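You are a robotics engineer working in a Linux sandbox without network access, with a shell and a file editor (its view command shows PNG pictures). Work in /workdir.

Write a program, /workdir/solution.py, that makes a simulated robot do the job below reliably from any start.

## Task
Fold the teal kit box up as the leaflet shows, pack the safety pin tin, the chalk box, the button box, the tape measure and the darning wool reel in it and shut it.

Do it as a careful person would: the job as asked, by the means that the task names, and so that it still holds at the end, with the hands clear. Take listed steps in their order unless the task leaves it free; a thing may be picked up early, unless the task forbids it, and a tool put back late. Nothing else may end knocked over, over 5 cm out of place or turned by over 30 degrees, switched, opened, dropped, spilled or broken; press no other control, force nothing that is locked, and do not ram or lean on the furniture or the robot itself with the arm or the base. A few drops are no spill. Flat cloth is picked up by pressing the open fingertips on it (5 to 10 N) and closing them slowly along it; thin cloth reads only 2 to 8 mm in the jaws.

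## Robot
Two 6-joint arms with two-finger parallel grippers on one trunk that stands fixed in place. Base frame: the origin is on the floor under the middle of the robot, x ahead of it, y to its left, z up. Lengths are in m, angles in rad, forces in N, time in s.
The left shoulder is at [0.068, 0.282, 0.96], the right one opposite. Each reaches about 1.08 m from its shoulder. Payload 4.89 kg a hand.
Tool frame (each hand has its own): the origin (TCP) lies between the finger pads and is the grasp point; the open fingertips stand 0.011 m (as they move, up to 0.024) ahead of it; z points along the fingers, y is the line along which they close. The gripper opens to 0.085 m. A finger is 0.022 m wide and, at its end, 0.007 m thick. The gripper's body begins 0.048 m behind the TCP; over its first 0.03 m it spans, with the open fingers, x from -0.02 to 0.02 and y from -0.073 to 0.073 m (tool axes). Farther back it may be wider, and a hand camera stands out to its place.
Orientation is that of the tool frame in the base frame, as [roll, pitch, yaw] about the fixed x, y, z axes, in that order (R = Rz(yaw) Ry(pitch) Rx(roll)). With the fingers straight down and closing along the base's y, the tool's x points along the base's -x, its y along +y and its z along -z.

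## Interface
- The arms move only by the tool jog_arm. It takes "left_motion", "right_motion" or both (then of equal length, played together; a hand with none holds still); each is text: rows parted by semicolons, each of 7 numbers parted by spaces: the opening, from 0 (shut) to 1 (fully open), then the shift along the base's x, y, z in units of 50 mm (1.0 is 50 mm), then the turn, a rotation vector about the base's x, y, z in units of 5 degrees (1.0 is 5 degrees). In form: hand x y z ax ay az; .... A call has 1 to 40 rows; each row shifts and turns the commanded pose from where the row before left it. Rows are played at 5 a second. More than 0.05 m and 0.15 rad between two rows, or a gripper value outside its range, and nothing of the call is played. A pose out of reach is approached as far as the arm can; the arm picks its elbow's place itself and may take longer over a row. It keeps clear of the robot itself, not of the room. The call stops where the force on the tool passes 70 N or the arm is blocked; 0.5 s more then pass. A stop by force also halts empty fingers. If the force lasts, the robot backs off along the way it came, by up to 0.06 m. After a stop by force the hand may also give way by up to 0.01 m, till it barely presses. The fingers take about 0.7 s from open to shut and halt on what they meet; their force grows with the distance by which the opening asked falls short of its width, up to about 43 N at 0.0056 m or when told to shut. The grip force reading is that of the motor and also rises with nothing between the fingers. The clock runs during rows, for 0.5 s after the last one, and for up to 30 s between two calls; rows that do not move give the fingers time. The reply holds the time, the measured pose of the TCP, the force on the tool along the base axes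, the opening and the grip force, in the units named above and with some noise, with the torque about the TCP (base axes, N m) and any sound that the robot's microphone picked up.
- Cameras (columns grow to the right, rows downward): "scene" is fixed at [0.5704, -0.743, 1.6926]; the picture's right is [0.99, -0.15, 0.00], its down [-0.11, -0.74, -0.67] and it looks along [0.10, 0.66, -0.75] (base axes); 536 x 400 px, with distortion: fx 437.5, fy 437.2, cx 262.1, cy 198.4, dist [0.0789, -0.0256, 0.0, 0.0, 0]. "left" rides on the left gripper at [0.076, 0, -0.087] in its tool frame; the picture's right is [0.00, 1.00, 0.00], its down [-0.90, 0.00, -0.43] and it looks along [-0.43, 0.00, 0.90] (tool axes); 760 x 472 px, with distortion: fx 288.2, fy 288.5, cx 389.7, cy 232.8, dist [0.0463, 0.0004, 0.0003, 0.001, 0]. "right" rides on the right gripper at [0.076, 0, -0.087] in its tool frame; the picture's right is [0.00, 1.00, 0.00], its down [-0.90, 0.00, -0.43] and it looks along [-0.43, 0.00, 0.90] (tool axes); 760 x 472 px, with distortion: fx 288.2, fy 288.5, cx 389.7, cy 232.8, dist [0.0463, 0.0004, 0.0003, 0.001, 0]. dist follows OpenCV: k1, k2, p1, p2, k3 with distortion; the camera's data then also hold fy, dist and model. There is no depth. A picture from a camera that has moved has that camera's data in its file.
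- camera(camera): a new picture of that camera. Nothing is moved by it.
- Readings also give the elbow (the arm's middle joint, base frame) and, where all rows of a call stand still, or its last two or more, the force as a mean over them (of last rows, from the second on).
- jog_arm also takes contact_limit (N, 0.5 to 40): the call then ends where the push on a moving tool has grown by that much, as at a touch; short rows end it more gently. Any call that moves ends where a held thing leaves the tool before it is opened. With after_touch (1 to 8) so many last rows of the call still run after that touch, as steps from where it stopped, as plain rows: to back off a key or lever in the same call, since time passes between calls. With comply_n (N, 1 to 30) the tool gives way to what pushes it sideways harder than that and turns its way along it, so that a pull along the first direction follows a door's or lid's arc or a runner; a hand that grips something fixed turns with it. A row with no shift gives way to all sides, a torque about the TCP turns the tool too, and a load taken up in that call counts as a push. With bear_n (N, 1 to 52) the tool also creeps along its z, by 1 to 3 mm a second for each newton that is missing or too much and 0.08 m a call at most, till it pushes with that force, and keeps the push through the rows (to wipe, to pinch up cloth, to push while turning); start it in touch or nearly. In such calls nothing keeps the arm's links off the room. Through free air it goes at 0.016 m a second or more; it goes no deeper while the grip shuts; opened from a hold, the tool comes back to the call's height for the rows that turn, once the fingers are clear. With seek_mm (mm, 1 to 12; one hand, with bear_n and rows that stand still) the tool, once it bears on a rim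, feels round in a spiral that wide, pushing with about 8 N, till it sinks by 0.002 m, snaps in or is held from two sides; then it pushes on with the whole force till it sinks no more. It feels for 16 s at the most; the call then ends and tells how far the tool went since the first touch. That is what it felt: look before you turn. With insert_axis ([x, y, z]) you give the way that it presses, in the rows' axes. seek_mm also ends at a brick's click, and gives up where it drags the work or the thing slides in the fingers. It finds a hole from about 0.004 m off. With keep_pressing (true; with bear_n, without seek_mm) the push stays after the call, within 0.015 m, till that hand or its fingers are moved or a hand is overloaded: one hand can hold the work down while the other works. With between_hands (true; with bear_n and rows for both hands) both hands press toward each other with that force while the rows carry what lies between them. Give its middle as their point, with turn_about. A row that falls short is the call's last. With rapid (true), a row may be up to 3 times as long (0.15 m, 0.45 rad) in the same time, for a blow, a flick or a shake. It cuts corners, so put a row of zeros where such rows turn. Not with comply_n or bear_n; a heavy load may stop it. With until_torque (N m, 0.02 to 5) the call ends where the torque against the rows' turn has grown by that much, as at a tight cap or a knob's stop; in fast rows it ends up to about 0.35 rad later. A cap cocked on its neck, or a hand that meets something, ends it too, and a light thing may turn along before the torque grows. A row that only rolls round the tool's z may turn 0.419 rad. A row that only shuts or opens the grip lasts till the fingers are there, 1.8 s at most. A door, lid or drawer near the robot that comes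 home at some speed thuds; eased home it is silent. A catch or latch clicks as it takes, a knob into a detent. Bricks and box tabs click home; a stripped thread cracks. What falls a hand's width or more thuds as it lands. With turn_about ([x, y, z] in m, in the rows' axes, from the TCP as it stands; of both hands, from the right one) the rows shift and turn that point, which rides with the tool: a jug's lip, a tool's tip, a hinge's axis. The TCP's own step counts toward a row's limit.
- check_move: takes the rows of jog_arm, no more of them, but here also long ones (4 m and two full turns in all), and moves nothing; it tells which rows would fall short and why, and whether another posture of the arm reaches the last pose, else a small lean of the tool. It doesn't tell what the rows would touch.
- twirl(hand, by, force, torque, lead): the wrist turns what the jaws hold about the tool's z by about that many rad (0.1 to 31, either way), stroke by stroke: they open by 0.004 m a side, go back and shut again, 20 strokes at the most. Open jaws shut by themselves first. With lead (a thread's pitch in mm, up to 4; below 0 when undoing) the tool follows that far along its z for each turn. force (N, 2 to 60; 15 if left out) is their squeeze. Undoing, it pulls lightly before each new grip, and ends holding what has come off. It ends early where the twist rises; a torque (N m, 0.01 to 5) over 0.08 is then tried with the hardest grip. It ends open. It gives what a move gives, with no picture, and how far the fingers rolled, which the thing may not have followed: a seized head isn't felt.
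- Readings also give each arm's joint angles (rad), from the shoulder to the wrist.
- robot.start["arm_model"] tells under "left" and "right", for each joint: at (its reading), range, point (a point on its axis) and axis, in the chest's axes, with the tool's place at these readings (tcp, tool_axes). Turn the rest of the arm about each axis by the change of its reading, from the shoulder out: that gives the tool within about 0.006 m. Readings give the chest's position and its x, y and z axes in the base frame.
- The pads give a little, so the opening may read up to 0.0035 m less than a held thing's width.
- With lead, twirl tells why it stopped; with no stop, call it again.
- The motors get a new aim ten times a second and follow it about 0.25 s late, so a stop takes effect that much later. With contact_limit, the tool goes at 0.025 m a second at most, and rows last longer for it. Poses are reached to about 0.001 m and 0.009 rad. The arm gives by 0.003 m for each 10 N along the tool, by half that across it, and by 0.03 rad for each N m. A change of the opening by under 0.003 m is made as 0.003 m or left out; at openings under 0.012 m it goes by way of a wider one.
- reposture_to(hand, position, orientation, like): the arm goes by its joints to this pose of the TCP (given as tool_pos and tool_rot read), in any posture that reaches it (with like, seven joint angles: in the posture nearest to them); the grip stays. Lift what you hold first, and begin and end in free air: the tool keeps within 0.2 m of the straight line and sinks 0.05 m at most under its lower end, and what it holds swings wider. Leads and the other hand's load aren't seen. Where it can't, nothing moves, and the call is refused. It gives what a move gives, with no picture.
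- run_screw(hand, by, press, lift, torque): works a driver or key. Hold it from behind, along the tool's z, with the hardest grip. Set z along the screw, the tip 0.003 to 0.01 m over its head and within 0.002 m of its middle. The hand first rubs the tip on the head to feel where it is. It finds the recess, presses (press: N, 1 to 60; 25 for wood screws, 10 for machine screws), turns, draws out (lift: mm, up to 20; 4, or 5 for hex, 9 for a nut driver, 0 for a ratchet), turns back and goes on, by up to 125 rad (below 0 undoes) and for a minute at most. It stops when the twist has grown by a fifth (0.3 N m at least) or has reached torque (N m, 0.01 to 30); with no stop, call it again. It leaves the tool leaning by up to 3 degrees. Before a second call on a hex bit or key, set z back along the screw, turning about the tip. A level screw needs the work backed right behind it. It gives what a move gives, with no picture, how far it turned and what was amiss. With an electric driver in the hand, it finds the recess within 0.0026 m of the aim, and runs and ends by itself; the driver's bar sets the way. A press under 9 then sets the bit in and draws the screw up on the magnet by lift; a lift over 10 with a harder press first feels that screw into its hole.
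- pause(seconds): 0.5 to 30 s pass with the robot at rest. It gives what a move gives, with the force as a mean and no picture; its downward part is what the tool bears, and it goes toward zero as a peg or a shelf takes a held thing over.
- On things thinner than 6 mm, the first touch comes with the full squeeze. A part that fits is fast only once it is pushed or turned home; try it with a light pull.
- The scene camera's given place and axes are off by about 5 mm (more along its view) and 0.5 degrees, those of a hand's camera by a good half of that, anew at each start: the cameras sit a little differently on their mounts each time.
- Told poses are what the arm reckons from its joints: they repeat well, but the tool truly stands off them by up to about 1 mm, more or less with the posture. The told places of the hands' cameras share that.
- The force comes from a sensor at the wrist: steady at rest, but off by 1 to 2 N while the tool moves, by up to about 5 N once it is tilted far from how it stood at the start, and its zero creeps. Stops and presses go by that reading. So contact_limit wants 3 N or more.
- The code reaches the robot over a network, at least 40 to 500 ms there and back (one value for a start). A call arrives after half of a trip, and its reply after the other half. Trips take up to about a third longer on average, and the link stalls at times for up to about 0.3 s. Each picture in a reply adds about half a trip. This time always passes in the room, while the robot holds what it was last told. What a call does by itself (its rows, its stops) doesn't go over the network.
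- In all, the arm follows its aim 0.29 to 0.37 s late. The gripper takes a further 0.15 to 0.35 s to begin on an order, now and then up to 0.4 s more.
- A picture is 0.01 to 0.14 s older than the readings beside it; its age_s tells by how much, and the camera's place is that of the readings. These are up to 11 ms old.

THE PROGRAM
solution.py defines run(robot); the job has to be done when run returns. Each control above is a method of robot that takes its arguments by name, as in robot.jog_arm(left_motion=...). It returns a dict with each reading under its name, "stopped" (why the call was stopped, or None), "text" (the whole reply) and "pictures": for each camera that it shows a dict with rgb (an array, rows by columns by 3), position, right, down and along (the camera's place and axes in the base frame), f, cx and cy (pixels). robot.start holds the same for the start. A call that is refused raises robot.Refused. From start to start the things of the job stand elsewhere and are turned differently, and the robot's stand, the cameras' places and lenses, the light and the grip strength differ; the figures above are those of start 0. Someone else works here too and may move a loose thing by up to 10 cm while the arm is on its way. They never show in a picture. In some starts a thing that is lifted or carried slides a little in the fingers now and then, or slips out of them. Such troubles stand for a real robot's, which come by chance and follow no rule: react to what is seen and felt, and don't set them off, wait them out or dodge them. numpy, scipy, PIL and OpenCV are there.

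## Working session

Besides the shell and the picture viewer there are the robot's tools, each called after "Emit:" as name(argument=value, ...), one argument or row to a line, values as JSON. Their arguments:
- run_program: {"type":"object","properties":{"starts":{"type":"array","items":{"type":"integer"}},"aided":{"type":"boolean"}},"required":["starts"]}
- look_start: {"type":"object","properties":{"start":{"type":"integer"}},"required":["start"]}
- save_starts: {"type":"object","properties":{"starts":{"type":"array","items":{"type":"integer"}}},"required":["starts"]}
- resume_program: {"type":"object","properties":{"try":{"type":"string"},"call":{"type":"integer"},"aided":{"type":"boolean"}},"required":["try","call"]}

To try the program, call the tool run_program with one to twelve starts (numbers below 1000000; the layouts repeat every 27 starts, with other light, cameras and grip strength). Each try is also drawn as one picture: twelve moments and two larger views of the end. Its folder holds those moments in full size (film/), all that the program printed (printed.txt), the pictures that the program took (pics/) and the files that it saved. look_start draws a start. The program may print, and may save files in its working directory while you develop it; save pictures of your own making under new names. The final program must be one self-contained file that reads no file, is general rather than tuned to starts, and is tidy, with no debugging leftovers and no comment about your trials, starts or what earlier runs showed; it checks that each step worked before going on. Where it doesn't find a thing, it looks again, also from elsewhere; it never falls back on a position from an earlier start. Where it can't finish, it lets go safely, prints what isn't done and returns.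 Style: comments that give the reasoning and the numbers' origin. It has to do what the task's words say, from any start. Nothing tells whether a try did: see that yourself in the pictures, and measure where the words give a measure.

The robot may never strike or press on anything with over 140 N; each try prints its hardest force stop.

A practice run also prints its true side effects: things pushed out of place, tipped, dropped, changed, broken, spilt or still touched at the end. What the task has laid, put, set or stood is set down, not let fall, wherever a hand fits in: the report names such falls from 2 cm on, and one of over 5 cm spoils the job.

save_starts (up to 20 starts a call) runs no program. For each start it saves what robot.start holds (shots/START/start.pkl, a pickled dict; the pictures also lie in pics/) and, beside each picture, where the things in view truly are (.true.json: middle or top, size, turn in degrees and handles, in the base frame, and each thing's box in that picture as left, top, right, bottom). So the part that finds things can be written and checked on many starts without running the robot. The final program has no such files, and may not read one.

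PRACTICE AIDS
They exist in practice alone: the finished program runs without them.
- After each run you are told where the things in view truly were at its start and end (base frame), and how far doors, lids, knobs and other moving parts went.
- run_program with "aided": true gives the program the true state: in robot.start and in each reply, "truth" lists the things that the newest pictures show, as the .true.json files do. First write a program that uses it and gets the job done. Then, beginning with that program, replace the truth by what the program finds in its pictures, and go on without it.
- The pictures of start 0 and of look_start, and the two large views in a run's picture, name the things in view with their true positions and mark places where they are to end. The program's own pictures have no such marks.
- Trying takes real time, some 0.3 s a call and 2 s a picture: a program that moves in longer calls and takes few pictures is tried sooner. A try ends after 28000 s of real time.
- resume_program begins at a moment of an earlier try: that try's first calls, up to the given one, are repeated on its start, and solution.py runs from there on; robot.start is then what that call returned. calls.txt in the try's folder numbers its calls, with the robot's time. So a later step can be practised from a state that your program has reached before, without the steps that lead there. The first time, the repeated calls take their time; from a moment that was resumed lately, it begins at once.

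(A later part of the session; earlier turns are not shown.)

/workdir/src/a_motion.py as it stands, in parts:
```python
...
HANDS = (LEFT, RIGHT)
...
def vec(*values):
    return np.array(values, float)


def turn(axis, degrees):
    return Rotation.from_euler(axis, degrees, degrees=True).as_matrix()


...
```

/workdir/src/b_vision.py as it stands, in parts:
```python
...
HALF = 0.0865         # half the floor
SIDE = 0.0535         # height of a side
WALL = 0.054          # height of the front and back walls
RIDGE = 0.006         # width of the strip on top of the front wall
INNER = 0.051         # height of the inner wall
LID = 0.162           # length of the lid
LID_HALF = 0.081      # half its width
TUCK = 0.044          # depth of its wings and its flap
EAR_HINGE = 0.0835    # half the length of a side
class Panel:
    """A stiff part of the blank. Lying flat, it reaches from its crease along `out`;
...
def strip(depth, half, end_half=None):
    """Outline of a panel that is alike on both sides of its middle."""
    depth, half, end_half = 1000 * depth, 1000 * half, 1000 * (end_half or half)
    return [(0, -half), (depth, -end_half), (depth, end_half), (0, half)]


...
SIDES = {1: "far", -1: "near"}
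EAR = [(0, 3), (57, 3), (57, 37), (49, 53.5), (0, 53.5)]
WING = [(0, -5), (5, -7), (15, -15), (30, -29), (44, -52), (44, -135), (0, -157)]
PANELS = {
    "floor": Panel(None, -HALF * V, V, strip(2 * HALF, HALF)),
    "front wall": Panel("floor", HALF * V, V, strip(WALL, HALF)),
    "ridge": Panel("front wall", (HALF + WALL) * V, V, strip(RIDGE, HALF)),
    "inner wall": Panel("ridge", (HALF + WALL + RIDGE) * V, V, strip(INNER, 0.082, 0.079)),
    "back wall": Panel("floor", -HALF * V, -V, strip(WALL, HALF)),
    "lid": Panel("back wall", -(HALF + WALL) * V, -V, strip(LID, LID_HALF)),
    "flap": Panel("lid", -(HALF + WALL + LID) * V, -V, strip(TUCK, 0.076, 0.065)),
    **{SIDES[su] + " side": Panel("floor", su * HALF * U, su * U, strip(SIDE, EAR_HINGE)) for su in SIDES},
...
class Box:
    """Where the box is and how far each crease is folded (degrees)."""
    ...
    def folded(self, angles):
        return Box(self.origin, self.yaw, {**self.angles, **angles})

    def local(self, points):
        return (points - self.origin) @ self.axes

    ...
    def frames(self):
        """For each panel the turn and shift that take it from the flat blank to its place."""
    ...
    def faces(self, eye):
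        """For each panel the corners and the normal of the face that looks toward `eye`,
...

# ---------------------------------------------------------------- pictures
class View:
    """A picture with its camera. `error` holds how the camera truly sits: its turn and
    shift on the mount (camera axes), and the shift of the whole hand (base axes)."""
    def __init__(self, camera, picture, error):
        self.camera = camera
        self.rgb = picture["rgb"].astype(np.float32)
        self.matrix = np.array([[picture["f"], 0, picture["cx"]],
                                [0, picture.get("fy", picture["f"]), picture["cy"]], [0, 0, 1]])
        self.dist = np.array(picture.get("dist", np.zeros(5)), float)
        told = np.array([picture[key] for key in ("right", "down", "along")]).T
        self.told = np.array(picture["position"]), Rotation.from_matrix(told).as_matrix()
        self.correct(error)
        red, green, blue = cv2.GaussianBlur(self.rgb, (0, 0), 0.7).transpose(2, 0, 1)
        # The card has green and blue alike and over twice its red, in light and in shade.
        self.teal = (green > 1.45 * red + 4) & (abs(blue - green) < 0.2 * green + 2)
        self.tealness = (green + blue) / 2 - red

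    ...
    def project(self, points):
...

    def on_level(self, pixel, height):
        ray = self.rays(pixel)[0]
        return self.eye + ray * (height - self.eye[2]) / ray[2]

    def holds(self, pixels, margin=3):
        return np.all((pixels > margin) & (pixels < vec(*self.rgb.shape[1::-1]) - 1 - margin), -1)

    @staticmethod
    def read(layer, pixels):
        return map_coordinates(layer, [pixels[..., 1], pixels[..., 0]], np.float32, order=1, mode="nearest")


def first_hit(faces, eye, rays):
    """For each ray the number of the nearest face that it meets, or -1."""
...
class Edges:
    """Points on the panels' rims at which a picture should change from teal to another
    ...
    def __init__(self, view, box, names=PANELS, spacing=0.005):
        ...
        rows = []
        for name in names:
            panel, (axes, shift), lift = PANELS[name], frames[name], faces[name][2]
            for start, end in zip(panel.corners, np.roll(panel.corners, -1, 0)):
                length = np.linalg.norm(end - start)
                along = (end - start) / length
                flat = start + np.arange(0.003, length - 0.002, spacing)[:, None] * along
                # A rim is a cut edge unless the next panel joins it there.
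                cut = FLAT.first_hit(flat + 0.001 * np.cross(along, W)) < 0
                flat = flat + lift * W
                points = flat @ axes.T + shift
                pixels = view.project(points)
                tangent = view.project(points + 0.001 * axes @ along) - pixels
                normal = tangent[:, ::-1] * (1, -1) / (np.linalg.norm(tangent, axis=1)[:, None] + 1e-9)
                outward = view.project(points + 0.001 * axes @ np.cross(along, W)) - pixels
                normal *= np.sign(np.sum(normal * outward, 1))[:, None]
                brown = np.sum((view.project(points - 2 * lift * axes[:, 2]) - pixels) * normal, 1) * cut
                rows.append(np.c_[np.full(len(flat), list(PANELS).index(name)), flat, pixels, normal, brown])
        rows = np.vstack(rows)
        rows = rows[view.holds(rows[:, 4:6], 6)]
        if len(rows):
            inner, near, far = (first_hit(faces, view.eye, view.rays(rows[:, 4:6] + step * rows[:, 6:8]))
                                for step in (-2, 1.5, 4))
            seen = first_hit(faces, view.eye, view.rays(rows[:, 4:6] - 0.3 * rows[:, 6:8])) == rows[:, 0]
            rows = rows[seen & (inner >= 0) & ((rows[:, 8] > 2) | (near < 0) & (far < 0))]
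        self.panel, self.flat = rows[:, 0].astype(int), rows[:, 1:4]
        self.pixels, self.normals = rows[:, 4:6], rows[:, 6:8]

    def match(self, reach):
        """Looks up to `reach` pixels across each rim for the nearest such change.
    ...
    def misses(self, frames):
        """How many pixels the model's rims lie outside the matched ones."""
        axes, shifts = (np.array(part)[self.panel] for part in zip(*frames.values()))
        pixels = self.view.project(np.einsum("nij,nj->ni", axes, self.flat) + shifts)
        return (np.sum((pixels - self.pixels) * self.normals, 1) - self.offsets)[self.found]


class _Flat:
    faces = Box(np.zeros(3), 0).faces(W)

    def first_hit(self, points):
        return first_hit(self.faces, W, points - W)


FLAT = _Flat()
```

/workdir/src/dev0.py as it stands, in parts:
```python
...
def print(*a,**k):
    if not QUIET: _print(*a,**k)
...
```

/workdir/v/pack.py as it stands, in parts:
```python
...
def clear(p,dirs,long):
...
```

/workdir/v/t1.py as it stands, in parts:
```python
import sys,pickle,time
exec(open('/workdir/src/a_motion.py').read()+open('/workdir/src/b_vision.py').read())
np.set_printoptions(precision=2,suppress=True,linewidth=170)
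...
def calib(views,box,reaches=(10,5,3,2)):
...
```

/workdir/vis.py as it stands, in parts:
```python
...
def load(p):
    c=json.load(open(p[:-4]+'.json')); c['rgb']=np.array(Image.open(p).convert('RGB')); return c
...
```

View /workdir/v/b.png

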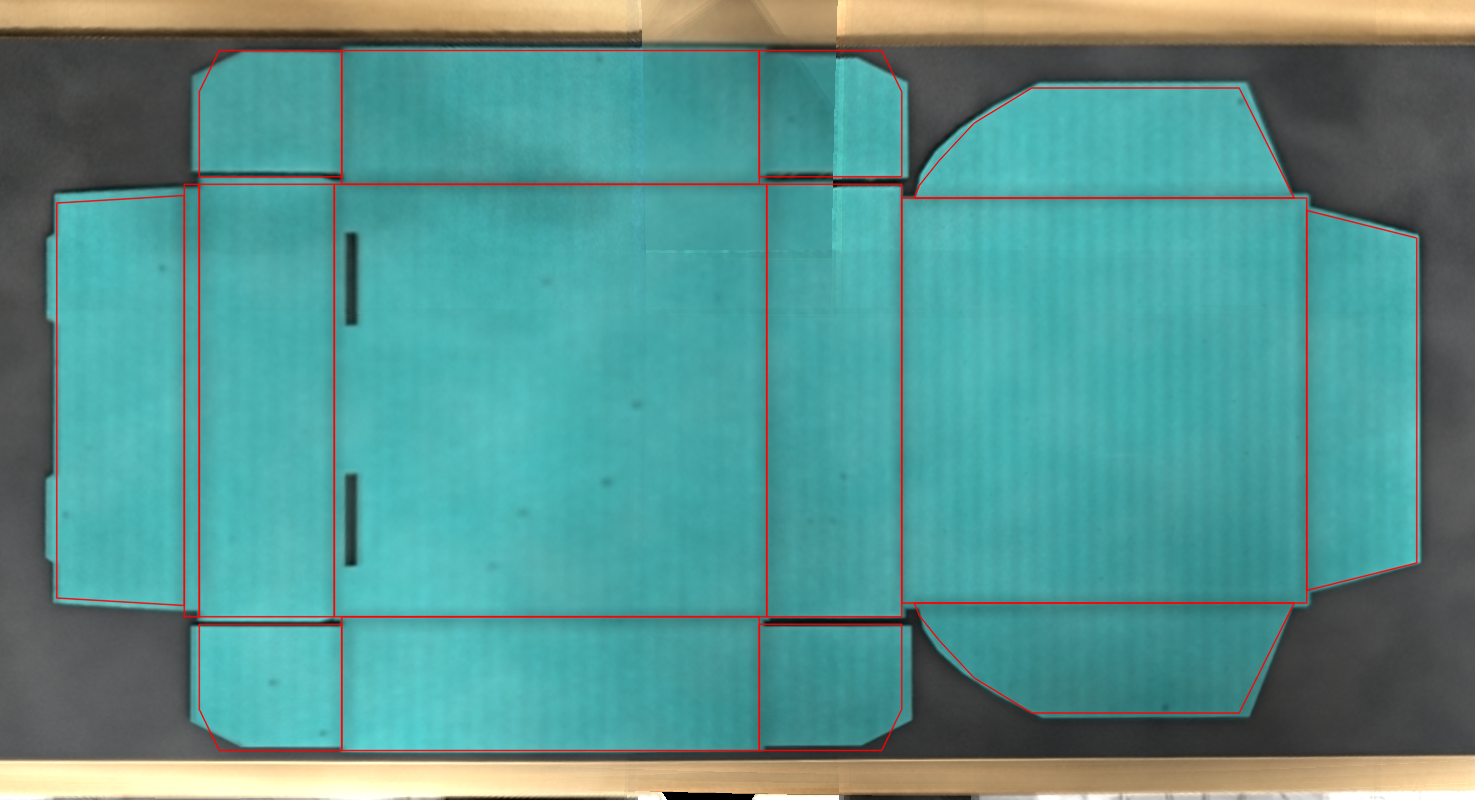

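View /workdir/v/a.png

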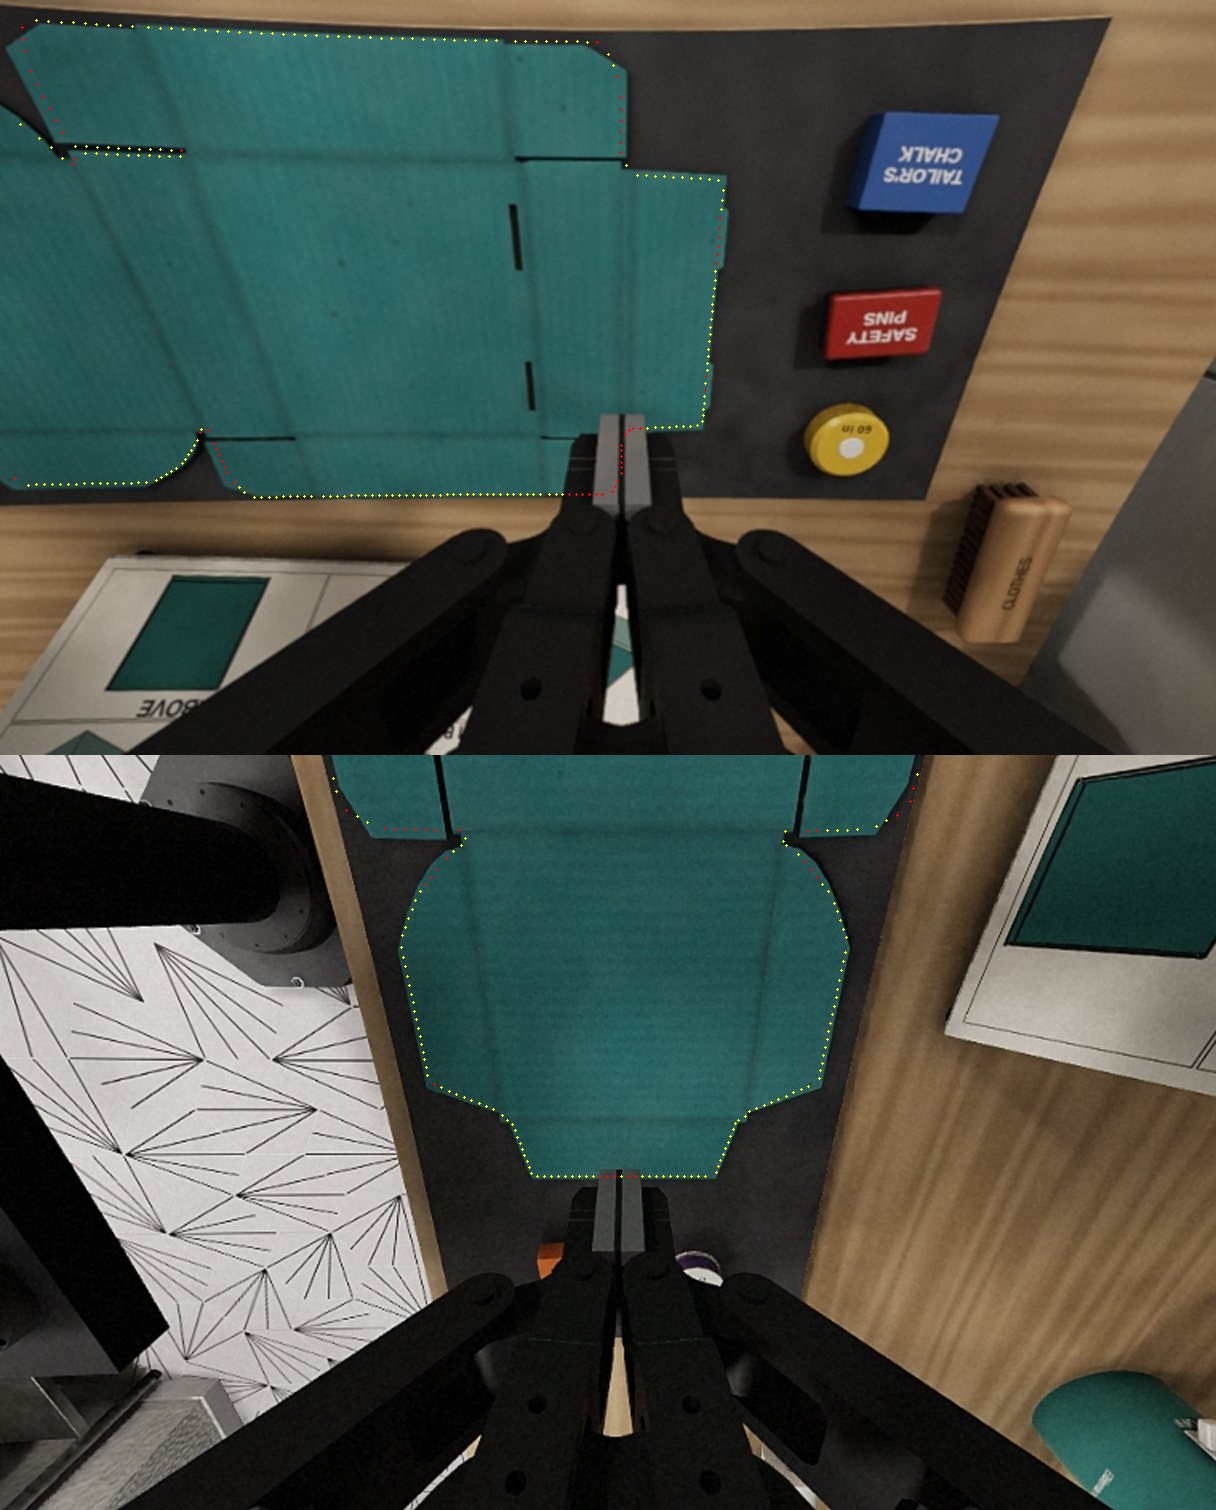

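```bash
cd /workdir && python3 - <<'E'
import re
s=open('src/b_vision.py').read()
s=s.replace("EAR = [(0, 3), (57, 3), (57, 37), (49, 53.5), (0, 53.5)]","EAR = [(0, 4), (60, 4), (60, 42.5), (40.5, 52), (0, 52)]")
s=s.replace("WING = [(0, -5), (5, -7), (15, -15), (30, -29), (44, -52), (44, -135), (0, -157)]","WING = [(0, -5), (7, -7), (17, -14), (31, -30), (45, -55), (45, -139), (0, -157)]")
s=s.replace("LID_HALF = 0.081 ","LID_HALF = 0.082 ").replace("TUCK = 0.044 ","TUCK = 0.045 ").replace("SIDE = 0.0535 ","SIDE = 0.054  ").replace("INNER = 0.051 ","INNER = 0.052 ")
s=s.replace("strip(INNER, 0.082, 0.079)","strip(INNER, 0.085, 0.082)").replace("strip(TUCK, 0.076, 0.065)","strip(TUCK, 0.077, 0.066)")
open('src/b_vision.py','w').write(s)
E
cat > v/t2.py <<'E'
import sys; sys.argv=['x']; __name__='m'
exec(open('/workdir/v/t1.py').read())
rows=[]
for s in (1,2,4,5,22,37):
    L=pickle.load(open(f'/workdir/runs/040_start{s}/log.pkl','rb'))
    tb=[t for t in L[0][2]['truth'] if t['name']=='teal kit box'][0]
    views=[View(c,p,np.zeros(9)) for i in (2,3,6,7,9,10,13,14) for c,p in L[i][2]['pictures'].items()]
    b,x,E=calib(views,Box([*tb['centre'][:2],.909],0))
    fr=b.frames(); m=np.concatenate([e.misses(fr) for e in E])+x[4]*1000
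    print(s,'err',(b.origin-[*tb['centre'][:2],.909])*1000,'yaw %.2f bias %.2f'%(b.yaw,x[4]*1000),'mad %.2f'%np.median(abs(m)),[int(100*e.found.mean()) for e in E],'L',np.degrees(x[5:8]),x[8:11]*1000,' R',np.degrees(x[14:17]),x[17:20]*1000)
    for v in views:
        e=Edges(v,b,spacing=.002); e.match(4); f=e.found
        P=np.array([b.local(v.on_level(p,.912)) for p in (e.pixels+(e.offsets[:,None]-x[4]*1000*0)*e.normals)[f]])
        rows.append(np.c_[e.panel[f],e.flat[f],P])
rows=np.vstack(rows)
for i,(n,p) in enumerate(PANELS.items()):
    R=rows[rows[:,0]==i]; o=[]
    for a,c in zip(p.corners,np.roll(p.corners,-1,0)):
        l=np.linalg.norm(c-a); t=(c-a)/l; nn=np.cross(t,W); k=abs((R[:,1:4]-a)@nn)<1e-5; s_=(R[k,1:4]-a)@t/l; d=(R[k,4:7]-a)@nn*1000
        if k.sum()>20: o.append('(%.0f,%.0f)>(%.0f,%.0f): '%(*a[:2]*1000,*c[:2]*1000)+'/'.join('%.1f'%np.median(d[(s_>lo)&(s_<lo+.34)]) if ((s_>lo)&(s_<lo+.34)).sum()>3 else '-' for lo in (0,.33,.66)))
    print(n,'; '.join(o))
E
python3 v/t2.py
```

```text
1 err [-0.88 -0.45  0.03] yaw -0.16 bias 0.13 mad 0.40 [83, 96, 45, 57, 82, 86, 84, 88] L [0.05 0.37 0.11] [3.94 0.33 0.82]  R [-0.09  0.28  0.08] [-1.13  1.02  2.99]
2 err [ 1.09 -0.91 -0.03] yaw -0.10 bias 0.19 mad 0.33 [76, 96, 41, 55, 83, 89, 77, 85] L [-0.09  0.21  0.  ] [-0.34  2.12  2.84]  R [-0.21  0.14  0.23] [ 0.04  0.94 -5.29]
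4 err [ 0.22 -0.32 -0.06] yaw -0.10 bias 0.12 mad 0.34 [89, 100, 44, 55, 92, 86, 87, 87] L [0.07 0.18 0.03] [ 0.54  0.08 -3.59]  R [-0.32  0.38  0.13] [-1.35 -0.86 -2.9 ]
5 err [ 0.83 -0.01  0.01] yaw 0.01 bias 0.26 mad 0.28 [89, 99, 44, 58, 90, 87, 87, 84] L [ 0.06 -0.05  0.17] [ 0.77  0.42 -3.83]  R [-0.14  0.18  0.29] [-0.31 -0.61  5.26]
22 err [ 0.19 -1.45  0.03] yaw -0.22 bias 0.22 mad 0.39 [78, 96, 43, 54, 82, 87, 77, 85] L [-0.03  0.08  0.08] [-1.36  0.57  6.09]  R [-0.38  0.22  0.18] [-1.38  1.73 -1.69]
37 err [-0.11  0.46 -0.05] yaw -0.02 bias 0.13 mad 0.33 [85, 98, 43, 54, 84, 85, 79, 87] L [ 0.08  0.4  -0.26] [-0.54  2.15 -3.82]  R [-0.44  0.33 -0.02] [-2.8   1.06  0.08]
floor 
front wall (-86,140)>(-86,86): 2.1/2.1/2.0
ridge (86,140)>(86,146): -/-2.2/-; (-86,146)>(-86,140): -/-2.1/-
inner wall (85,146)>(82,198): -0.7/-0.6/-0.6; (82,198)>(-82,198): 2.5/-0.0/2.6; (-82,198)>(-85,146): -0.5/-0.5/-0.5
back wall (-86,-86)>(-86,-140): 0.5/0.5/0.5; (-86,-140)>(86,-140): -/-/0.6; (86,-140)>(86,-86): -0.1/-0.3/-
lid (-82,-140)>(-82,-302): 1.3/-/1.2; (-82,-302)>(82,-302): 1.5/-/1.5; (82,-302)>(82,-140): 0.7/-/0.3
flap (-77,-302)>(-66,-348): 0.5/0.2/-0.1; (-66,-348)>(66,-348): 0.6/0.5/0.5; (66,-348)>(77,-302): 0.1/0.3/0.5
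far side (140,-84)>(140,84): -0.1/0.1/0.1
near side (-140,84)>(-140,-84): 0.1/0.0/-0.0
far wing (82,-298)>(127,-279): -0.4/-0.4/-0.3; (127,-279)>(127,-195): 0.2/0.2/0.2; (127,-195)>(113,-170): 0.2/0.6/0.5; (113,-170)>(99,-154): 0.8/1.0/0.9; (99,-154)>(89,-148): 0.6/0.5/0.0; (89,-148)>(82,-146): -/-0.7/-0.7
near wing (-82,-146)>(-89,-148): -/-0.8/-0.7; (-89,-148)>(-99,-154): 0.2/0.5/0.6; (-99,-154)>(-113,-170): 1.0/1.1/0.8; (-113,-170)>(-127,-195): 0.6/0.5/0.2; (-127,-195)>(-127,-279): 0.3/0.2/0.1; (-127,-279)>(-82,-298): -0.2/-0.2/-0.3
far front ear (138,84)>(138,124): 0.2/0.3/0.3; (138,124)>(129,144): 0.1/-0.1/-0.2; (129,144)>(90,144): 0.8/0.8/0.9
far back ear (90,-84)>(90,-144): -/0.9/0.8; (90,-144)>(129,-144): 0.4/0.5/0.5; (129,-144)>(138,-124): -0.9/-0.8/-1.0; (138,-124)>(138,-84): 0.0/0.2/0.2
near front ear (-90,84)>(-90,144): -0.1/-0.2/-0.1; (-90,144)>(-129,144): 0.2/0.2/0.2; (-129,144)>(-138,124): -0.2/-0.2/-0.1; (-138,124)>(-138,84): 0.2/0.1/0.1
near back ear (-138,-84)>(-138,-124): -0.1/-0.3/-0.3; (-138,-124)>(-129,-144): -0.4/-0.5/-0.6; (-129,-144)>(-90,-144): 0.3/0.4/0.4; (-90,-144)>(-90,-84): 0.3/0.2/0.1
```

```bash
cd /workdir && python3 - <<'E'
import pickle,numpy as np,cv2
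rows=[]
for s,idx in ((2,(16,18,22,30,32,36)),(2,(44,46,50,58,60,64)),(2,(72,74,78,83)),(1,(16,18,66,69,71,75)),(22,(44,46,72,74,78,83))):
    L=pickle.load(open(f'runs/040_start{s}/log.pkl','rb'))
    ims=[cv2.resize(list(L[i][2]['pictures'].values())[0]['rgb'][90:440,200:580],(266,245),interpolation=cv2.INTER_AREA) for i in idx]
    ims+=[ims[0]*0]*(6-len(ims)); rows.append(np.hstack(ims))
cv2.imwrite('v/a.png',np.vstack(rows)[...,::-1])
E
```

```text
(no output)
```

View /workdir/v/a.png

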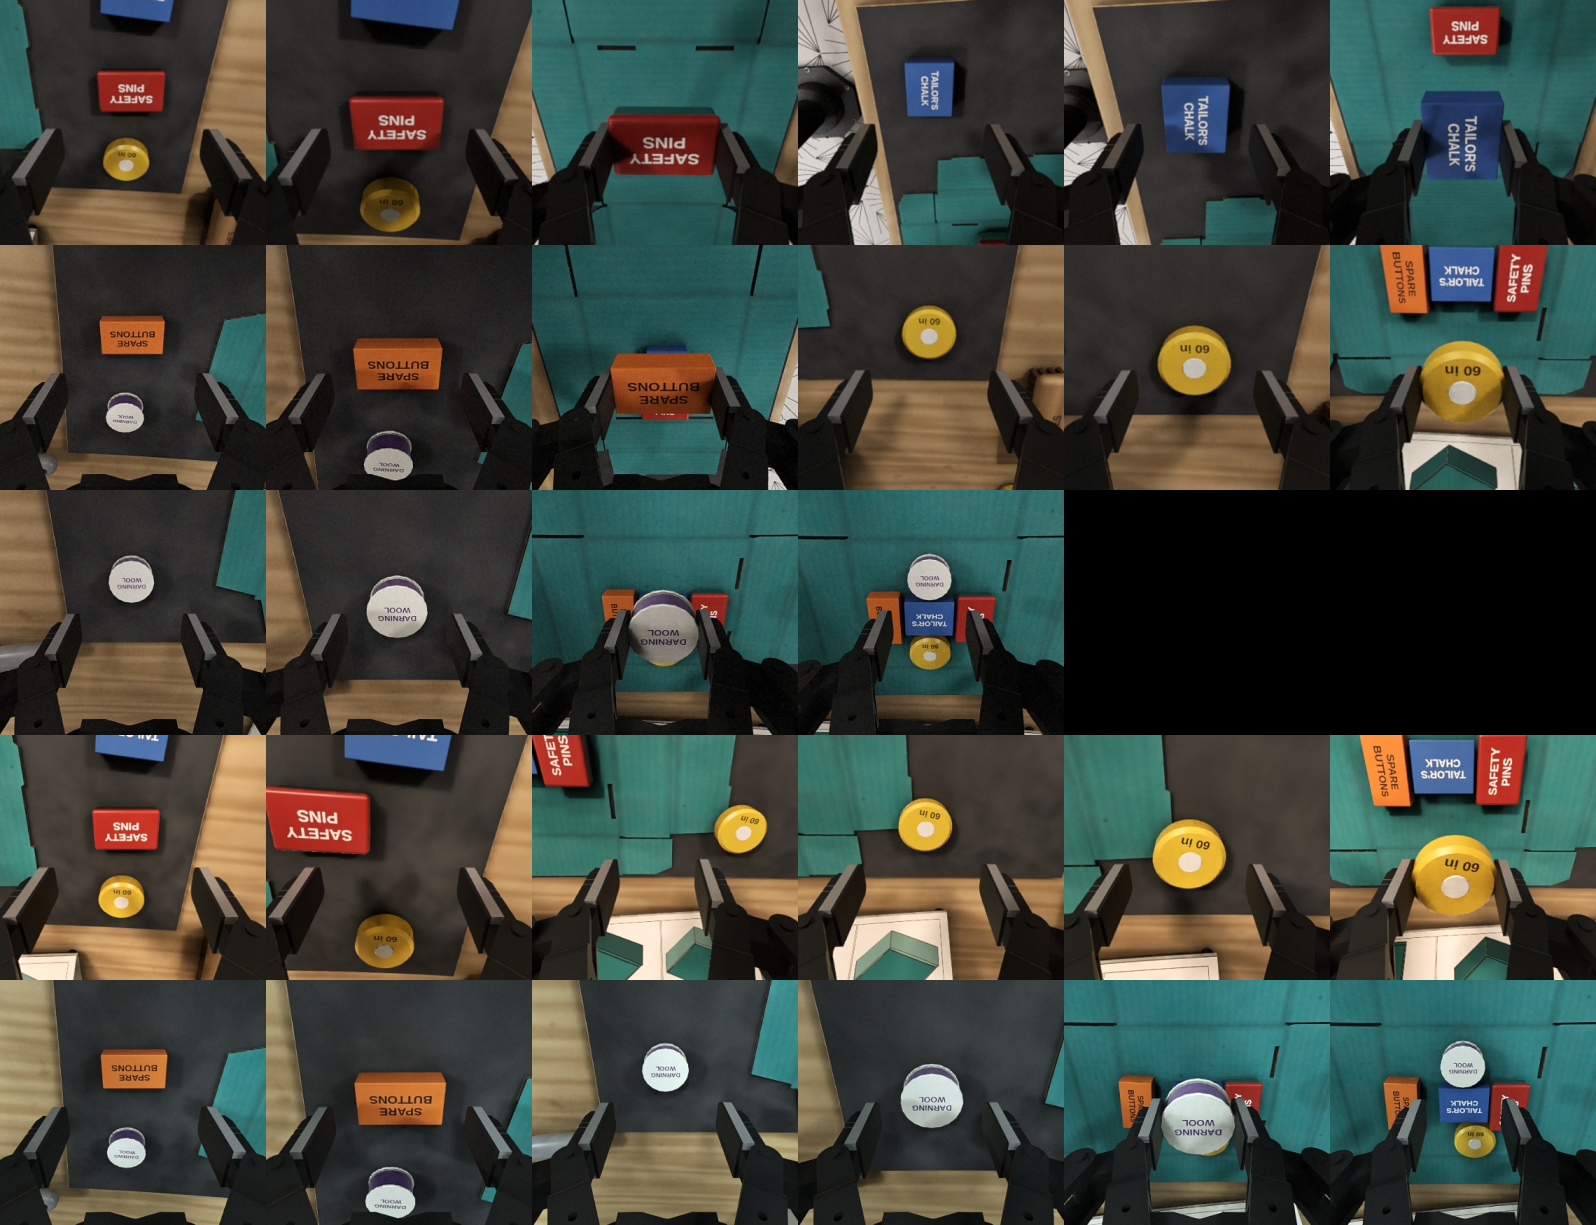

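```bash
cd /workdir && ls -l --time-style=full-iso runs/040_start*/printed.txt | cut -c30- && python3 - <<'E'
s=open('src/b_vision.py').read()
s=s.replace("EAR = [(0, 4), (60, 4), (60, 42.5), (40.5, 52), (0, 52)]","EAR = [(0, 4), (60.5, 4), (60.5, 41.8), (40.5, 52), (0, 52)]")
s=s.replace("WING = [(0, -5), (7, -7), (17, -14), (31, -30), (45, -55), (45, -139), (0, -157)]","WING = [(0, -5.5), (7, -7.5), (17.5, -13.3), (31.5, -29.3), (45, -54.5), (45, -138.7), (0, -156.7)]")
s=s.replace("TUCK = 0.045 ","TUCK = 0.0453").replace("strip(INNER, 0.085, 0.082)","strip(INNER, 0.0844, 0.0814)").replace("strip(RIDGE, HALF)","strip(RIDGE, 0.0844)")
s=s.replace('Panel("floor", HALF * V, V, strip(WALL, HALF))','Panel("floor", HALF * V, V, strip(WALL, 0.0885))')
s=s.replace('''    "back wall"''','''    **{SIDES[su] + " tab": Panel("inner wall", vec(su * 0.0485, HALF + WALL + RIDGE + INNER, 0), V,
                                 strip(0.0027, 0.0175)) for su in SIDES},
    "back wall"''',1)
open('src/b_vision.py','w').write(s)
E
cat > v/t3.py <<'E'
import sys; __name__='m'
exec(open('/workdir/v/t1.py').read())
np.set_printoptions(precision=2)
cal={}
for s in (1,2,4,5,22,37):
    L=pickle.load(open(f'/workdir/runs/040_start{s}/log.pkl','rb'))
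    tb=[t for t in L[0][2]['truth'] if t['name']=='teal kit box'][0]
    views=[View(c,p,np.zeros(9)) for i in (2,3,6,7,9,10,13,14) for c,p in L[i][2]['pictures'].items()]
    b,x,E=calib(views,Box([*tb['centre'][:2],.909],0))
    err={'left':x[5:14],'right':x[14:23]}; cal[s]=(b.origin,b.yaw,err)
    grey={}
    for c in HANDS:
        px=np.vstack([e.view.rgb[tuple((e.pixels+7*e.normals)[e.found].round().astype(int).clip(0,[759,471]).T[::-1])] for e in E if e.view.camera==c])
        grey[c]=np.median(px,0); 
    print(s,'grey',grey,'teal',[np.median(v.rgb[v.teal],0) for v in views[::3]])
    st={}
    for i,(n,k,r) in enumerate(L):
        if n!='camera' or k['camera']=='scene' or i<15: continue
        v=View(k['camera'],r['pictures'][k['camera']],err[k['camera']])
        hsv=cv2.cvtColor(cv2.GaussianBlur(v.rgb,(0,0),.7)/grey[k['camera']],cv2.COLOR_RGB2HSV)
        for t in r['truth']:
            if 'teal' in t['name'] or 'board' in t['name']: continue
            c=np.array(t['centre']); 
            if np.linalg.norm(c-v.eye)>.24: continue
            sz=np.array(t['size']); R=turn('z',t['yaw']); a=np.linspace(0,6.28,40); ring=np.c_[np.cos(a),np.sin(a),0*a]
            if sz[0]!=sz[1]: ring/=abs(ring).max(1)[:,None]
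            top=c+(ring*.85+[0,0,1])*sz/2@R.T; side=c+ring*sz/2@R.T; side=side[np.sum((side-c)*(v.eye-side)/np.linalg.norm(side-c,axis=1)[:,None],1)>.06]
            for nm,P in (('top',top),('side',side)):
                p=v.project(P); p=p[v.holds(p)].round().astype(int)
                if len(p)>3: st.setdefault((t['name'][:4],nm),[]).append(np.median(hsv[p[:,1],p[:,0]],0))
    for k_,val in sorted(st.items()):
        val=np.array(val); val[:,0]=(val[:,0]+60)%360-60; val[:,1]*=100; val[:,2]*=10
        if s in (1,22): print('   ',k_,np.percentile(val,[10,50,90],axis=0).T.round().astype(int).tolist())
pickle.dump(cal,open('/workdir/v/cal040.pkl','wb'))
E
python3 v/t3.py
```

```text
 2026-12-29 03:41:17.687380712 +0000 runs/040_start1/printed.txt
 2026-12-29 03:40:35.731311823 +0000 runs/040_start2/printed.txt
 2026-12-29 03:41:23.426820678 +0000 runs/040_start22/printed.txt
 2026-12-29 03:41:30.853694170 +0000 runs/040_start37/printed.txt
 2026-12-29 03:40:39.623337187 +0000 runs/040_start4/printed.txt
 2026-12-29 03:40:42.842532119 +0000 runs/040_start5/printed.txt
1 grey {'left': array([70., 64., 56.], dtype=float32), 'right': array([56., 58., 53.], dtype=float32)} teal [array([ 58., 117., 104.], dtype=float32), array([ 48., 107., 100.], dtype=float32), array([ 64., 128., 114.], dtype=float32)]
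    ('butt', 'side') [[21, 21, 21], [76, 77, 77], [30, 30, 30]]
    ('butt', 'top') [[21, 23, 27], [53, 72, 78], [31, 35, 40]]
    ('chal', 'side') [[77, 239, 274], [29, 45, 64], [18, 20, 26]]
    ('chal', 'top') [[41, 220, 221], [62, 63, 64], [27, 29, 34]]
    ('darn', 'side') [[278, 278, 278], [44, 44, 44], [13, 13, 13]]
    ('darn', 'top') [[-33, -24, 131], [5, 6, 7], [32, 36, 38]]
    ('safe', 'side') [[59, 167, 169], [20, 33, 45], [4, 8, 11]]
    ('safe', 'top') [[3, 3, 4], [70, 74, 76], [26, 27, 29]]
    ('tape', 'side') [[42, 45, 47], [71, 75, 81], [20, 28, 29]]
    ('tape', 'top') [[43, 48, 49], [67, 71, 74], [28, 33, 35]]
2 grey {'left': array([48., 48., 45.], dtype=float32), 'right': array([37., 36., 35.], dtype=float32)} teal [array([ 47., 105., 101.], dtype=float32), array([35., 81., 79.], dtype=float32), array([ 46., 102.,  99.], dtype=float32)]
4 grey {'left': array([56., 61., 60.], dtype=float32), 'right': array([42., 44., 42.], dtype=float32)} teal [array([ 47., 111., 111.], dtype=float32), array([37., 86., 82.], dtype=float32), array([ 52., 123., 122.], dtype=float32)]
5 grey {'left': array([55., 59., 62.], dtype=float32), 'right': array([46., 49., 51.], dtype=float32)} teal [array([ 50., 117., 122.], dtype=float32), array([ 43., 101., 104.], dtype=float32), array([ 43., 103., 108.], dtype=float32)]
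22 grey {'left': array([48., 54., 48.], dtype=float32), 'right': array([46., 51., 51.], dtype=float32)} teal [array([41., 99., 96.], dtype=float32), array([ 49., 120., 120.], dtype=float32), array([40., 96., 92.], dtype=float32)]
    ('butt', 'side') [[20, 20, 20], [77, 77, 77], [27, 27, 27]]
    ('butt', 'top') [[19, 22, 22], [75, 77, 78], [32, 36, 43]]
    ('chal', 'side') [[141, 219, 265], [10, 19, 58], [17, 28, 37]]
    ('chal', 'top') [[220, 223, 223], [64, 65, 66], [26, 29, 32]]
    ('darn', 'side') [[274, 274, 274], [43, 43, 43], [14, 14, 14]]
    ('darn', 'top') [[17, 22, 28], [6, 7, 8], [38, 44, 47]]
    ('safe', 'side') [[175, 175, 175], [52, 52, 52], [12, 12, 12]]
    ('safe', 'top') [[2, 2, 3], [76, 78, 78], [25, 30, 30]]
    ('tape', 'side') [[38, 38, 38], [79, 80, 83], [14, 25, 29]]
    ('tape', 'top') [[38, 40, 41], [71, 75, 78], [23, 34, 39]]
37 grey {'left': array([48., 54., 53.], dtype=float32), 'right': array([47., 52., 55.], dtype=float32)} teal [array([ 46., 113., 115.], dtype=float32), array([ 42., 102., 108.], dtype=float32), array([35., 88., 90.], dtype=float32)]
```

```bash
cd /workdir && python3 - <<'E'
s=open('src/b_vision.py').read()
i=s.index('class _Flat:')
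s=s[:i].rstrip()+'\n'
s=s.replace("cut = FLAT.first_hit(flat + 0.001 * np.cross(along, W)) < 0","cut = first_hit(FLAT_FACES, W, flat + 0.001 * np.cross(along, W) - W) < 0")
s=s.replace('''

# ---------------------------------------------------------------- pictures''','''

FLAT_FACES = Box(np.zeros(3), 0).faces(W)


# ---------------------------------------------------------------- pictures''')
s=s.replace('''        red, green, blue = cv2.GaussianBlur(self.rgb, (0, 0), 0.7).transpose(2, 0, 1)
''','''        # The colour cast changes from picture to picture. Most dull pixels (board, gripper,
        # floor) are grey, and so tell it.
        smooth = cv2.GaussianBlur(self.rgb, (0, 0), 0.7)
        most, least = smooth.max(2), smooth.min(2)
        dull = smooth[(least > 0.72 * most) & (most > 25) & (most < 235)]
        if len(dull):
            smooth = smooth / np.median(dull / dull[:, 1:2], 0)
        self.hsv = cv2.cvtColor(smooth, cv2.COLOR_RGB2HSV)
        red, green, blue = smooth.transpose(2, 0, 1)
''')
s=s.replace('''    @staticmethod
    def read(''','''    def clear(self, pixels):
        """Which pixels lie in the picture and not behind the camera's own shut fingers."""
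        x, y = np.moveaxis((pixels - self.matrix[:2, 2]) / self.matrix[0, 0], -1, 0)
        hidden = (y > 0.07) & (abs(x) < 0.13) | (y > 0.32) & (abs(x) < 0.35 + 1.3 * (y - 0.32))
        return self.holds(pixels, 6) & ~(hidden & (self.camera in HANDS))

    @staticmethod
    def read(''')
s=s.replace("rows = rows[view.holds(rows[:, 4:6], 6)]","rows = rows[view.clear(rows[:, 4:6])]")
s+='''

def match_edges(views, box, reach, names=PANELS):
    edges = [Edges(view, box, names) for view in views]
    for part in edges:
        part.match(reach)
    return edges


def agreement(views, box, names=PANELS):
    """How many rim points are seen where the model has them, and how many should be."""
    found = np.concatenate([part.found for part in match_edges(views, box, 2, names)])
    return found.sum(), len(found)


def fit_edges(views, build, spreads, reaches):
    """Finds the changes, scaled by their usual sizes (`spreads`), for which the rims of
    `build(changes)` lie best on those in the pictures. Stray matches count for little."""
    changes = np.zeros(len(spreads))
    for reach in reaches:
        edges = match_edges(views, build(changes * spreads), reach)

        def costs(changes):
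            frames = build(changes * spreads).frames()
            misses = np.concatenate([part.misses(frames) for part in edges]) / (reach / 4)
            return np.r_[np.sign(misses) * np.sqrt(np.log1p(misses ** 2)) * reach / 8, changes]

        changes = least_squares(costs, changes, max_nfev=12).x
    return changes * spreads


def fit_box(views, box, loose=(), reaches=(8, 4, 2)):
    """The box's place and turn, and the angles of the `loose` creases."""
    def build(changes):
        angles = {name: box.angles[name] + change for name, change in zip(loose, changes[3:])}
        return Box(box.origin + (*changes[:2], 0), box.yaw + changes[2], {**box.angles, **angles})

    return build(fit_edges(views, build, vec(0.01, 0.01, 3, *[6] * len(loose)), reaches))


def scan_crease(views, box, name, angles):
    """Tries a crease at all these angles; returns the box with the one that fits best."""
    moved = [name]
    for other, panel in PANELS.items():
        if panel.parent in moved:
            moved.append(other)

    def score(angle):
        found, wanted = agreement(views, box.folded({name: angle}), moved)
        return found - 0.3 * (wanted - found)

    return box.folded({name: max(angles, key=score)})


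def seek_box(views, box, any_height=False):
    """Shifts and turns the model till it covers the most teal and the least of anything
    else. Coarse, but it reaches as far as the two overlap. Returns the box and its score."""
    votes = []
    for view in views:
        pixels = np.dstack(np.meshgrid(*[np.arange(0, size, 4) for size in view.teal.shape[::-1]]))
        votes.append(np.where(view.teal[::4, ::4], 1, -1) * view.clear(pixels))

    def score(box):
        total = 0
        for view, vote in zip(views, votes):
            covered = np.zeros(vote.shape, np.uint8)
            for corners, _, _ in box.faces(view.eye).values():
                cv2.fillConvexPoly(covered, np.round(view.project(corners) * 4).astype(np.int32), 1, shift=4)
            total += vote[covered > 0].sum()
        return total

    ray = (box.origin - views[0].eye) / np.linalg.norm(box.origin - views[0].eye)
    moves = [(U, 0), (V, 0), (0 * U, 250)] + [(ray, 0)] * any_height
    best = score(box)
    for step in (0.032, 0.016, 0.008, 0.004, 0.002):
        while True:
            tried = [Box(box.origin + sign * step * shift, box.yaw + sign * step * spin, box.angles)
                     for shift, spin in moves for sign in (1, -1)]
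            scores = [score(other) for other in tried]
            if max(scores) <= best:
                break
            box, best = tried[np.argmax(scores)], max(scores)
    return box, best


def find_blank(views):
    """Looks for the flat blank with no idea of its place: tries the biggest teal patch of
    each picture at the heights of a work top. Returns None if nothing has its outline."""
    found = []
    for view in views:
        count, _, stats, middles = cv2.connectedComponentsWithStats(view.teal.astype(np.uint8))
        if count > 1:
            middle = middles[1 + np.argmax(stats[1:, cv2.CC_STAT_AREA])]
            guesses = [Box(view.on_level(middle, height) + 0.06 * V, 0) for height in (0.78, 0.93)]
            others = [other for other in views if other is not view]
            found += [seek_box([view] + others, guess, any_height=True) for guess in guesses]
    if not found:
        return None
    box = max(found, key=lambda pair: pair[1])[0]
    for view in views:
        seen, wanted = agreement([view], fit_box([view], box))
        if seen > max(80, 0.4 * wanted):
            return box
    return None


# ---------------------------------------------------------------- the things to pack
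RING = np.array([(np.cos(a), np.sin(a)) for a in np.arange(24) * np.pi / 12])


class Item:
    """A thing to pack: its size (long, short, high; in mm), the hues (degrees) and least
    saturation of its colour, its place in the box (mm), and the turn of its long side there."""

    def __init__(self, name, size, hues, saturation, slot, slot_yaw):
        self.name, self.hues, self.saturation = name, hues, saturation
        self.half, self.slot, self.slot_yaw = vec(*size) / 2000, vec(*slot, 0) / 1000, slot_yaw
        self.round = size[0] == size[1]
        rim = RING if self.round else np.sign(RING[3::6])
        self.corners = np.vstack([np.c_[rim, np.full(len(rim), up)] for up in (1, -1)]) * self.half
        # Of the reel only the white upper flange stands out, of the others the whole body.
        self.outline = self.corners if hues else self.corners[:len(rim)]

    def masks(self, view):
        hue, saturation, value = view.hsv.transpose(2, 0, 1)
        if self.hues is None:
            return [(saturation < 0.22) & (value > least) for least in (85, 115, 150, 190)]
        coloured = ((hue - self.hues[0]) % 360 < self.hues[1] - self.hues[0]) & (value > 30)
        return [coloured & (saturation > self.saturation + more) for more in (0, 0.1)]

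    def sightings(self, view):
        """For each patch of its colour: the view, and how far it reaches in 24 directions."""
        for mask in self.masks(view):
            mask = cv2.morphologyEx(mask.astype(np.uint8), cv2.MORPH_CLOSE, np.ones((2, 2)), anchor=(0, 0))
            mask = cv2.morphologyEx(mask, cv2.MORPH_OPEN, np.ones((3, 3)))
            for contour in cv2.findContours(mask, cv2.RETR_EXTERNAL, cv2.CHAIN_APPROX_SIMPLE)[0]:
                if cv2.contourArea(contour) > max(60, 0.6 * cv2.contourArea(cv2.convexHull(contour))):
                    yield view, (contour[:, 0] @ RING.T).max(0) + 0.4


class Lie:
    """How an item lies: its middle and axes, and by what part of its size that misses the pictures."""

    def __init__(self, item, middle, axes, misfit=0.0):
        self.item, self.middle, self.axes, self.misfit = item, middle, axes, misfit

    @property
    def tilt(self):
        return np.degrees(np.arccos(min(abs(self.axes[2, 2]), 1)))


def fit_item(guess, sightings, rise=1e-4, tilt=0.1):
    """Lays an item's outline on its patches. `rise` (m) and `tilt` (degrees) tell by how
    much its height and slope may differ from the guess."""
    spreads = vec(0.05, 0.05, rise, *np.radians((tilt, tilt, 90)))

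    def build(changes):
        changes = changes * spreads
        return Lie(guess.item, guess.middle + changes[:3], cv2.Rodrigues(changes[3:])[0] @ guess.axes)

    def misses(lie):
        points = lie.middle + lie.item.outline @ lie.axes.T
        return np.concatenate([(view.project(points) @ RING.T).max(0) - reach for view, reach in sightings])

    lie = build(least_squares(lambda changes: np.r_[misses(build(changes)), changes], np.zeros(6),
                              loss="soft_l1", x_scale=[0.1, 0.1, 1, 1, 1, 0.1], max_nfev=25).x)
    size = np.mean([reach.mean() for _, reach in sightings])
    lie.misfit = np.sqrt(np.mean(misses(lie) ** 2)) / size
    return lie


def spot_item(item, view, level, near, within):
    """The patch that fits an item best if it lies flat on a level, no farther than `within`
    from `near`. Returns how it lies and the sighting, or None."""
    found = []
    for sighting in item.sightings(view):
        reach = sighting[1]
        middle = view.on_level(reach @ RING / 12, level + item.half[2])
        size = view.matrix[0, 0] * item.half[0] / ((middle - view.eye) @ view.axes[:, 2])
        if np.linalg.norm((middle - near)[:2]) < within and 0.5 * size < reach.mean() < 2 * size:
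            found += [(fit_item(Lie(item, middle, turn("z", yaw)), [sighting]), sighting)
                      for yaw in ((0,) if item.round else (0, 60, 120))]
    return min(found, key=lambda pair: pair[0].misfit, default=None)


# The first three lie in a row from the front wall to the back, the round ones left and
# right of the middle one: so each leaves room for the fingers that set down the next.
ITEMS = [
    Item("safety pin tin", (60, 40, 18), (-20, 12), 0.50, (0, 46.5), 0),
    Item("chalk box", (54, 44, 17), (205, 245), 0.38, (-3, -4), 90),
    Item("button box", (60, 34, 18), (13, 33), 0.60, (0, -51.5), 0),
    Item("tape measure", (50, 50, 18), (34, 62), 0.56, (48, -4), 90),
    Item("darning wool reel", (44, 44, 20), None, None, (-51, -4), 90),
]
'''
s=s.replace('''cv2.morphologyEx(mask.astype(np.uint8), cv2.MORPH_CLOSE, np.ones((2, 2)), anchor=(0, 0))
            mask = cv2.morphologyEx(mask, cv2.MORPH_OPEN''','''cv2.morphologyEx(mask.astype(np.uint8), cv2.MORPH_OPEN''')
open('src/b_vision.py','w').write(s)
E
cat > v/t4.py <<'E'
import sys; __name__='m'
exec(open('/workdir/v/t1.py').read())
np.set_printoptions(precision=1)
cal=pickle.load(open('/workdir/v/cal040.pkl','rb'))
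st={}; t0=time.time(); cnt=0
for s in (1,2,4,5,22,37):
    L=pickle.load(open(f'/workdir/runs/040_start{s}/log.pkl','rb')); o,yaw,err=cal[s]
    for i,(n,k,r) in enumerate(L):
        if n!='camera' or k['camera']=='scene' or i<12: continue
        v=View(k['camera'],r['pictures'][k['camera']],err[k['camera']])
        for t in r['truth']:
            it=[x for x in ITEMS if x.name==t['name']]
            if not it: continue
            c=np.array(t['centre']); d=np.linalg.norm(c-v.eye); px=v.project(c)
            if c[2]>.93 or not v.holds(px,25) or px[1]>330 or (i>14 and abs(px[0]-390)>40): continue
            r_=spot_item(it[0],v,c[2]-it[0].half[2],c+[.03,.03,0],.25); cnt+=1
            key=(t['name'][:5],'far' if d>.24 else 'near')
            if r_ is None: st.setdefault(key,[]).append((99,99,99,9,s,i)); continue
            l=r_[0]; dy=0 if it[0].round else (np.degrees(np.arctan2(l.axes[1,0],l.axes[0,0]))-t['yaw']+90)%180-90
            st.setdefault(key,[]).append((*((l.middle-c)[:2]*1000),dy,l.misfit*100,s,i))
for k,val in sorted(st.items()):
    val=np.array(val); bad=np.hypot(val[:,0],val[:,1])>3
    print(k,len(val),'mean',val[~bad,:4].mean(0),'sd',val[~bad,:4].std(0),'maxfit',val[~bad,3].max().round(1),'bad',val[bad].round(1).tolist()[:5])
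print((time.time()-t0)/cnt)
E
python3 v/t3.py >/dev/null; python3 v/t4.py
cat > v/t5.py <<'E'
import sys; __name__='m'
exec(open('/workdir/v/t1.py').read())
import json
np.set_printoptions(precision=0)
for s in range(int(sys.argv[1]),27,2):
    S=pickle.load(open(f'/workdir/shots/{s}/start.pkl','rb')); t=time.time()
    T=[t for c in ('scene','left','right') for t in json.load(open(f'/workdir/shots/{s}/pics/000_{c}.true.json'))['things'] if t['name']=='teal kit box'][0]
    b=find_blank([View(c,p,np.zeros(9)) for c,p in S['pictures'].items()])
    print(s,b and ((b.origin-T['centre'])*1000,round(b.yaw,1)),'%.1fs'%(time.time()-t),end='; ')
E
python3 v/t5.py 0 & python3 v/t5.py 1 > v/o.txt; wait; cat v/o.txt
```

```text
0 (array([ 0., -0., -6.]), 0.0) 2.9s; 2 (array([ 2., -6., -4.]), 0.0) 3.0s; 4 (array([  5.,  -0., -11.]), 0.0) 2.8s; 6 (array([ 5., -1., -3.]), 0.0) 2.8s; 8 (array([  3.,  -4., -10.]), 0.0) 3.4s; 10 (array([ 5., -0., -9.]), 0.0) 3.0s; 12 (array([ 4.,  2., -9.]), 0.0) 2.8s; 14 (array([ 6., -2., -2.]), -0.5) 3.2s; 16 (array([ 1.,  0., -6.]), 0.0) 2.9s; 18 (array([ 5., -1., -8.]), -0.5) 3.0s; 20 (array([ 10.,  -1., -11.]), -0.5) 3.3s; 22 (array([ 4., -9., -2.]), 0.0) 2.4s; 24 (array([  7.,  -2., -10.]), 0.0) 2.9s; 26 (array([-0.,  1.,  3.]), 0.0) 3.1s; 1 (array([ 1., -5.,  0.]), 0.5) 3.2s; 3 (array([ 4., -5., -4.]), 0.0) 3.0s; 5 (array([ 7.,  2., -4.]), 0.0) 2.7s; 7 (array([ 5., -3., -5.]), 0.0) 3.0s; 9 (array([ 2., -2., -5.]), 0.0) 2.9s; 11 (array([ 4., -3., -3.]), 0.0) 3.0s; 13 (array([ 1., -4., -6.]), 0.0) 2.7s; 15 (array([ 4., -1., -4.]), 0.0) 2.7s; 17 (array([ 9., -8., -4.]), 0.0) 3.3s; 19 (array([ 1.,  0., -5.]), -0.5) 2.7s; 21 (array([1., 2., 4.]), 0.5) 3.1s; 23 (array([ 5.,  3., -8.]), -1.0) 3.1s; 25 (array([ 2., -2., -5.]), -1.0) 3.0s; /workdir/v/t4.py:23: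 RuntimeWarning: Mean of empty slice.
  print(k,len(val),'mean',val[~bad,:4].mean(0),'sd',val[~bad,:4].std(0),'maxfit',val[~bad,3].max().round(1),'bad',val[bad].round(1).tolist()[:5])
numpy/_core/_methods.py:136: RuntimeWarning: invalid value encountered in divide
  ret = um.true_divide(
numpy/_core/_methods.py:222: RuntimeWarning: Degrees of freedom <= 0 for slice
  ret = _var(a, axis=axis, dtype=dtype, out=out, ddof=ddof,
numpy/_core/_methods.py:180: RuntimeWarning: invalid value encountered in divide
  arrmean = um.true_divide(arrmean, div, out=arrmean,
numpy/_core/_methods.py:211: RuntimeWarning: invalid value encountered in divide
  ret = um.true_divide(
Traceback (most recent call last):
  File "/workdir/v/t4.py", line 23, in <module>
    print(k,len(val),'mean',val[~bad,:4].mean(0),'sd',val[~bad,:4].std(0),'maxfit',val[~bad,3].max().round(1),'bad',val[bad].round(1).tolist()[:5])
                                                                                   ~~~~~~~~~~~~~~~^^
ValueError: zero-size array to reduction operation maximum which has no identity
```

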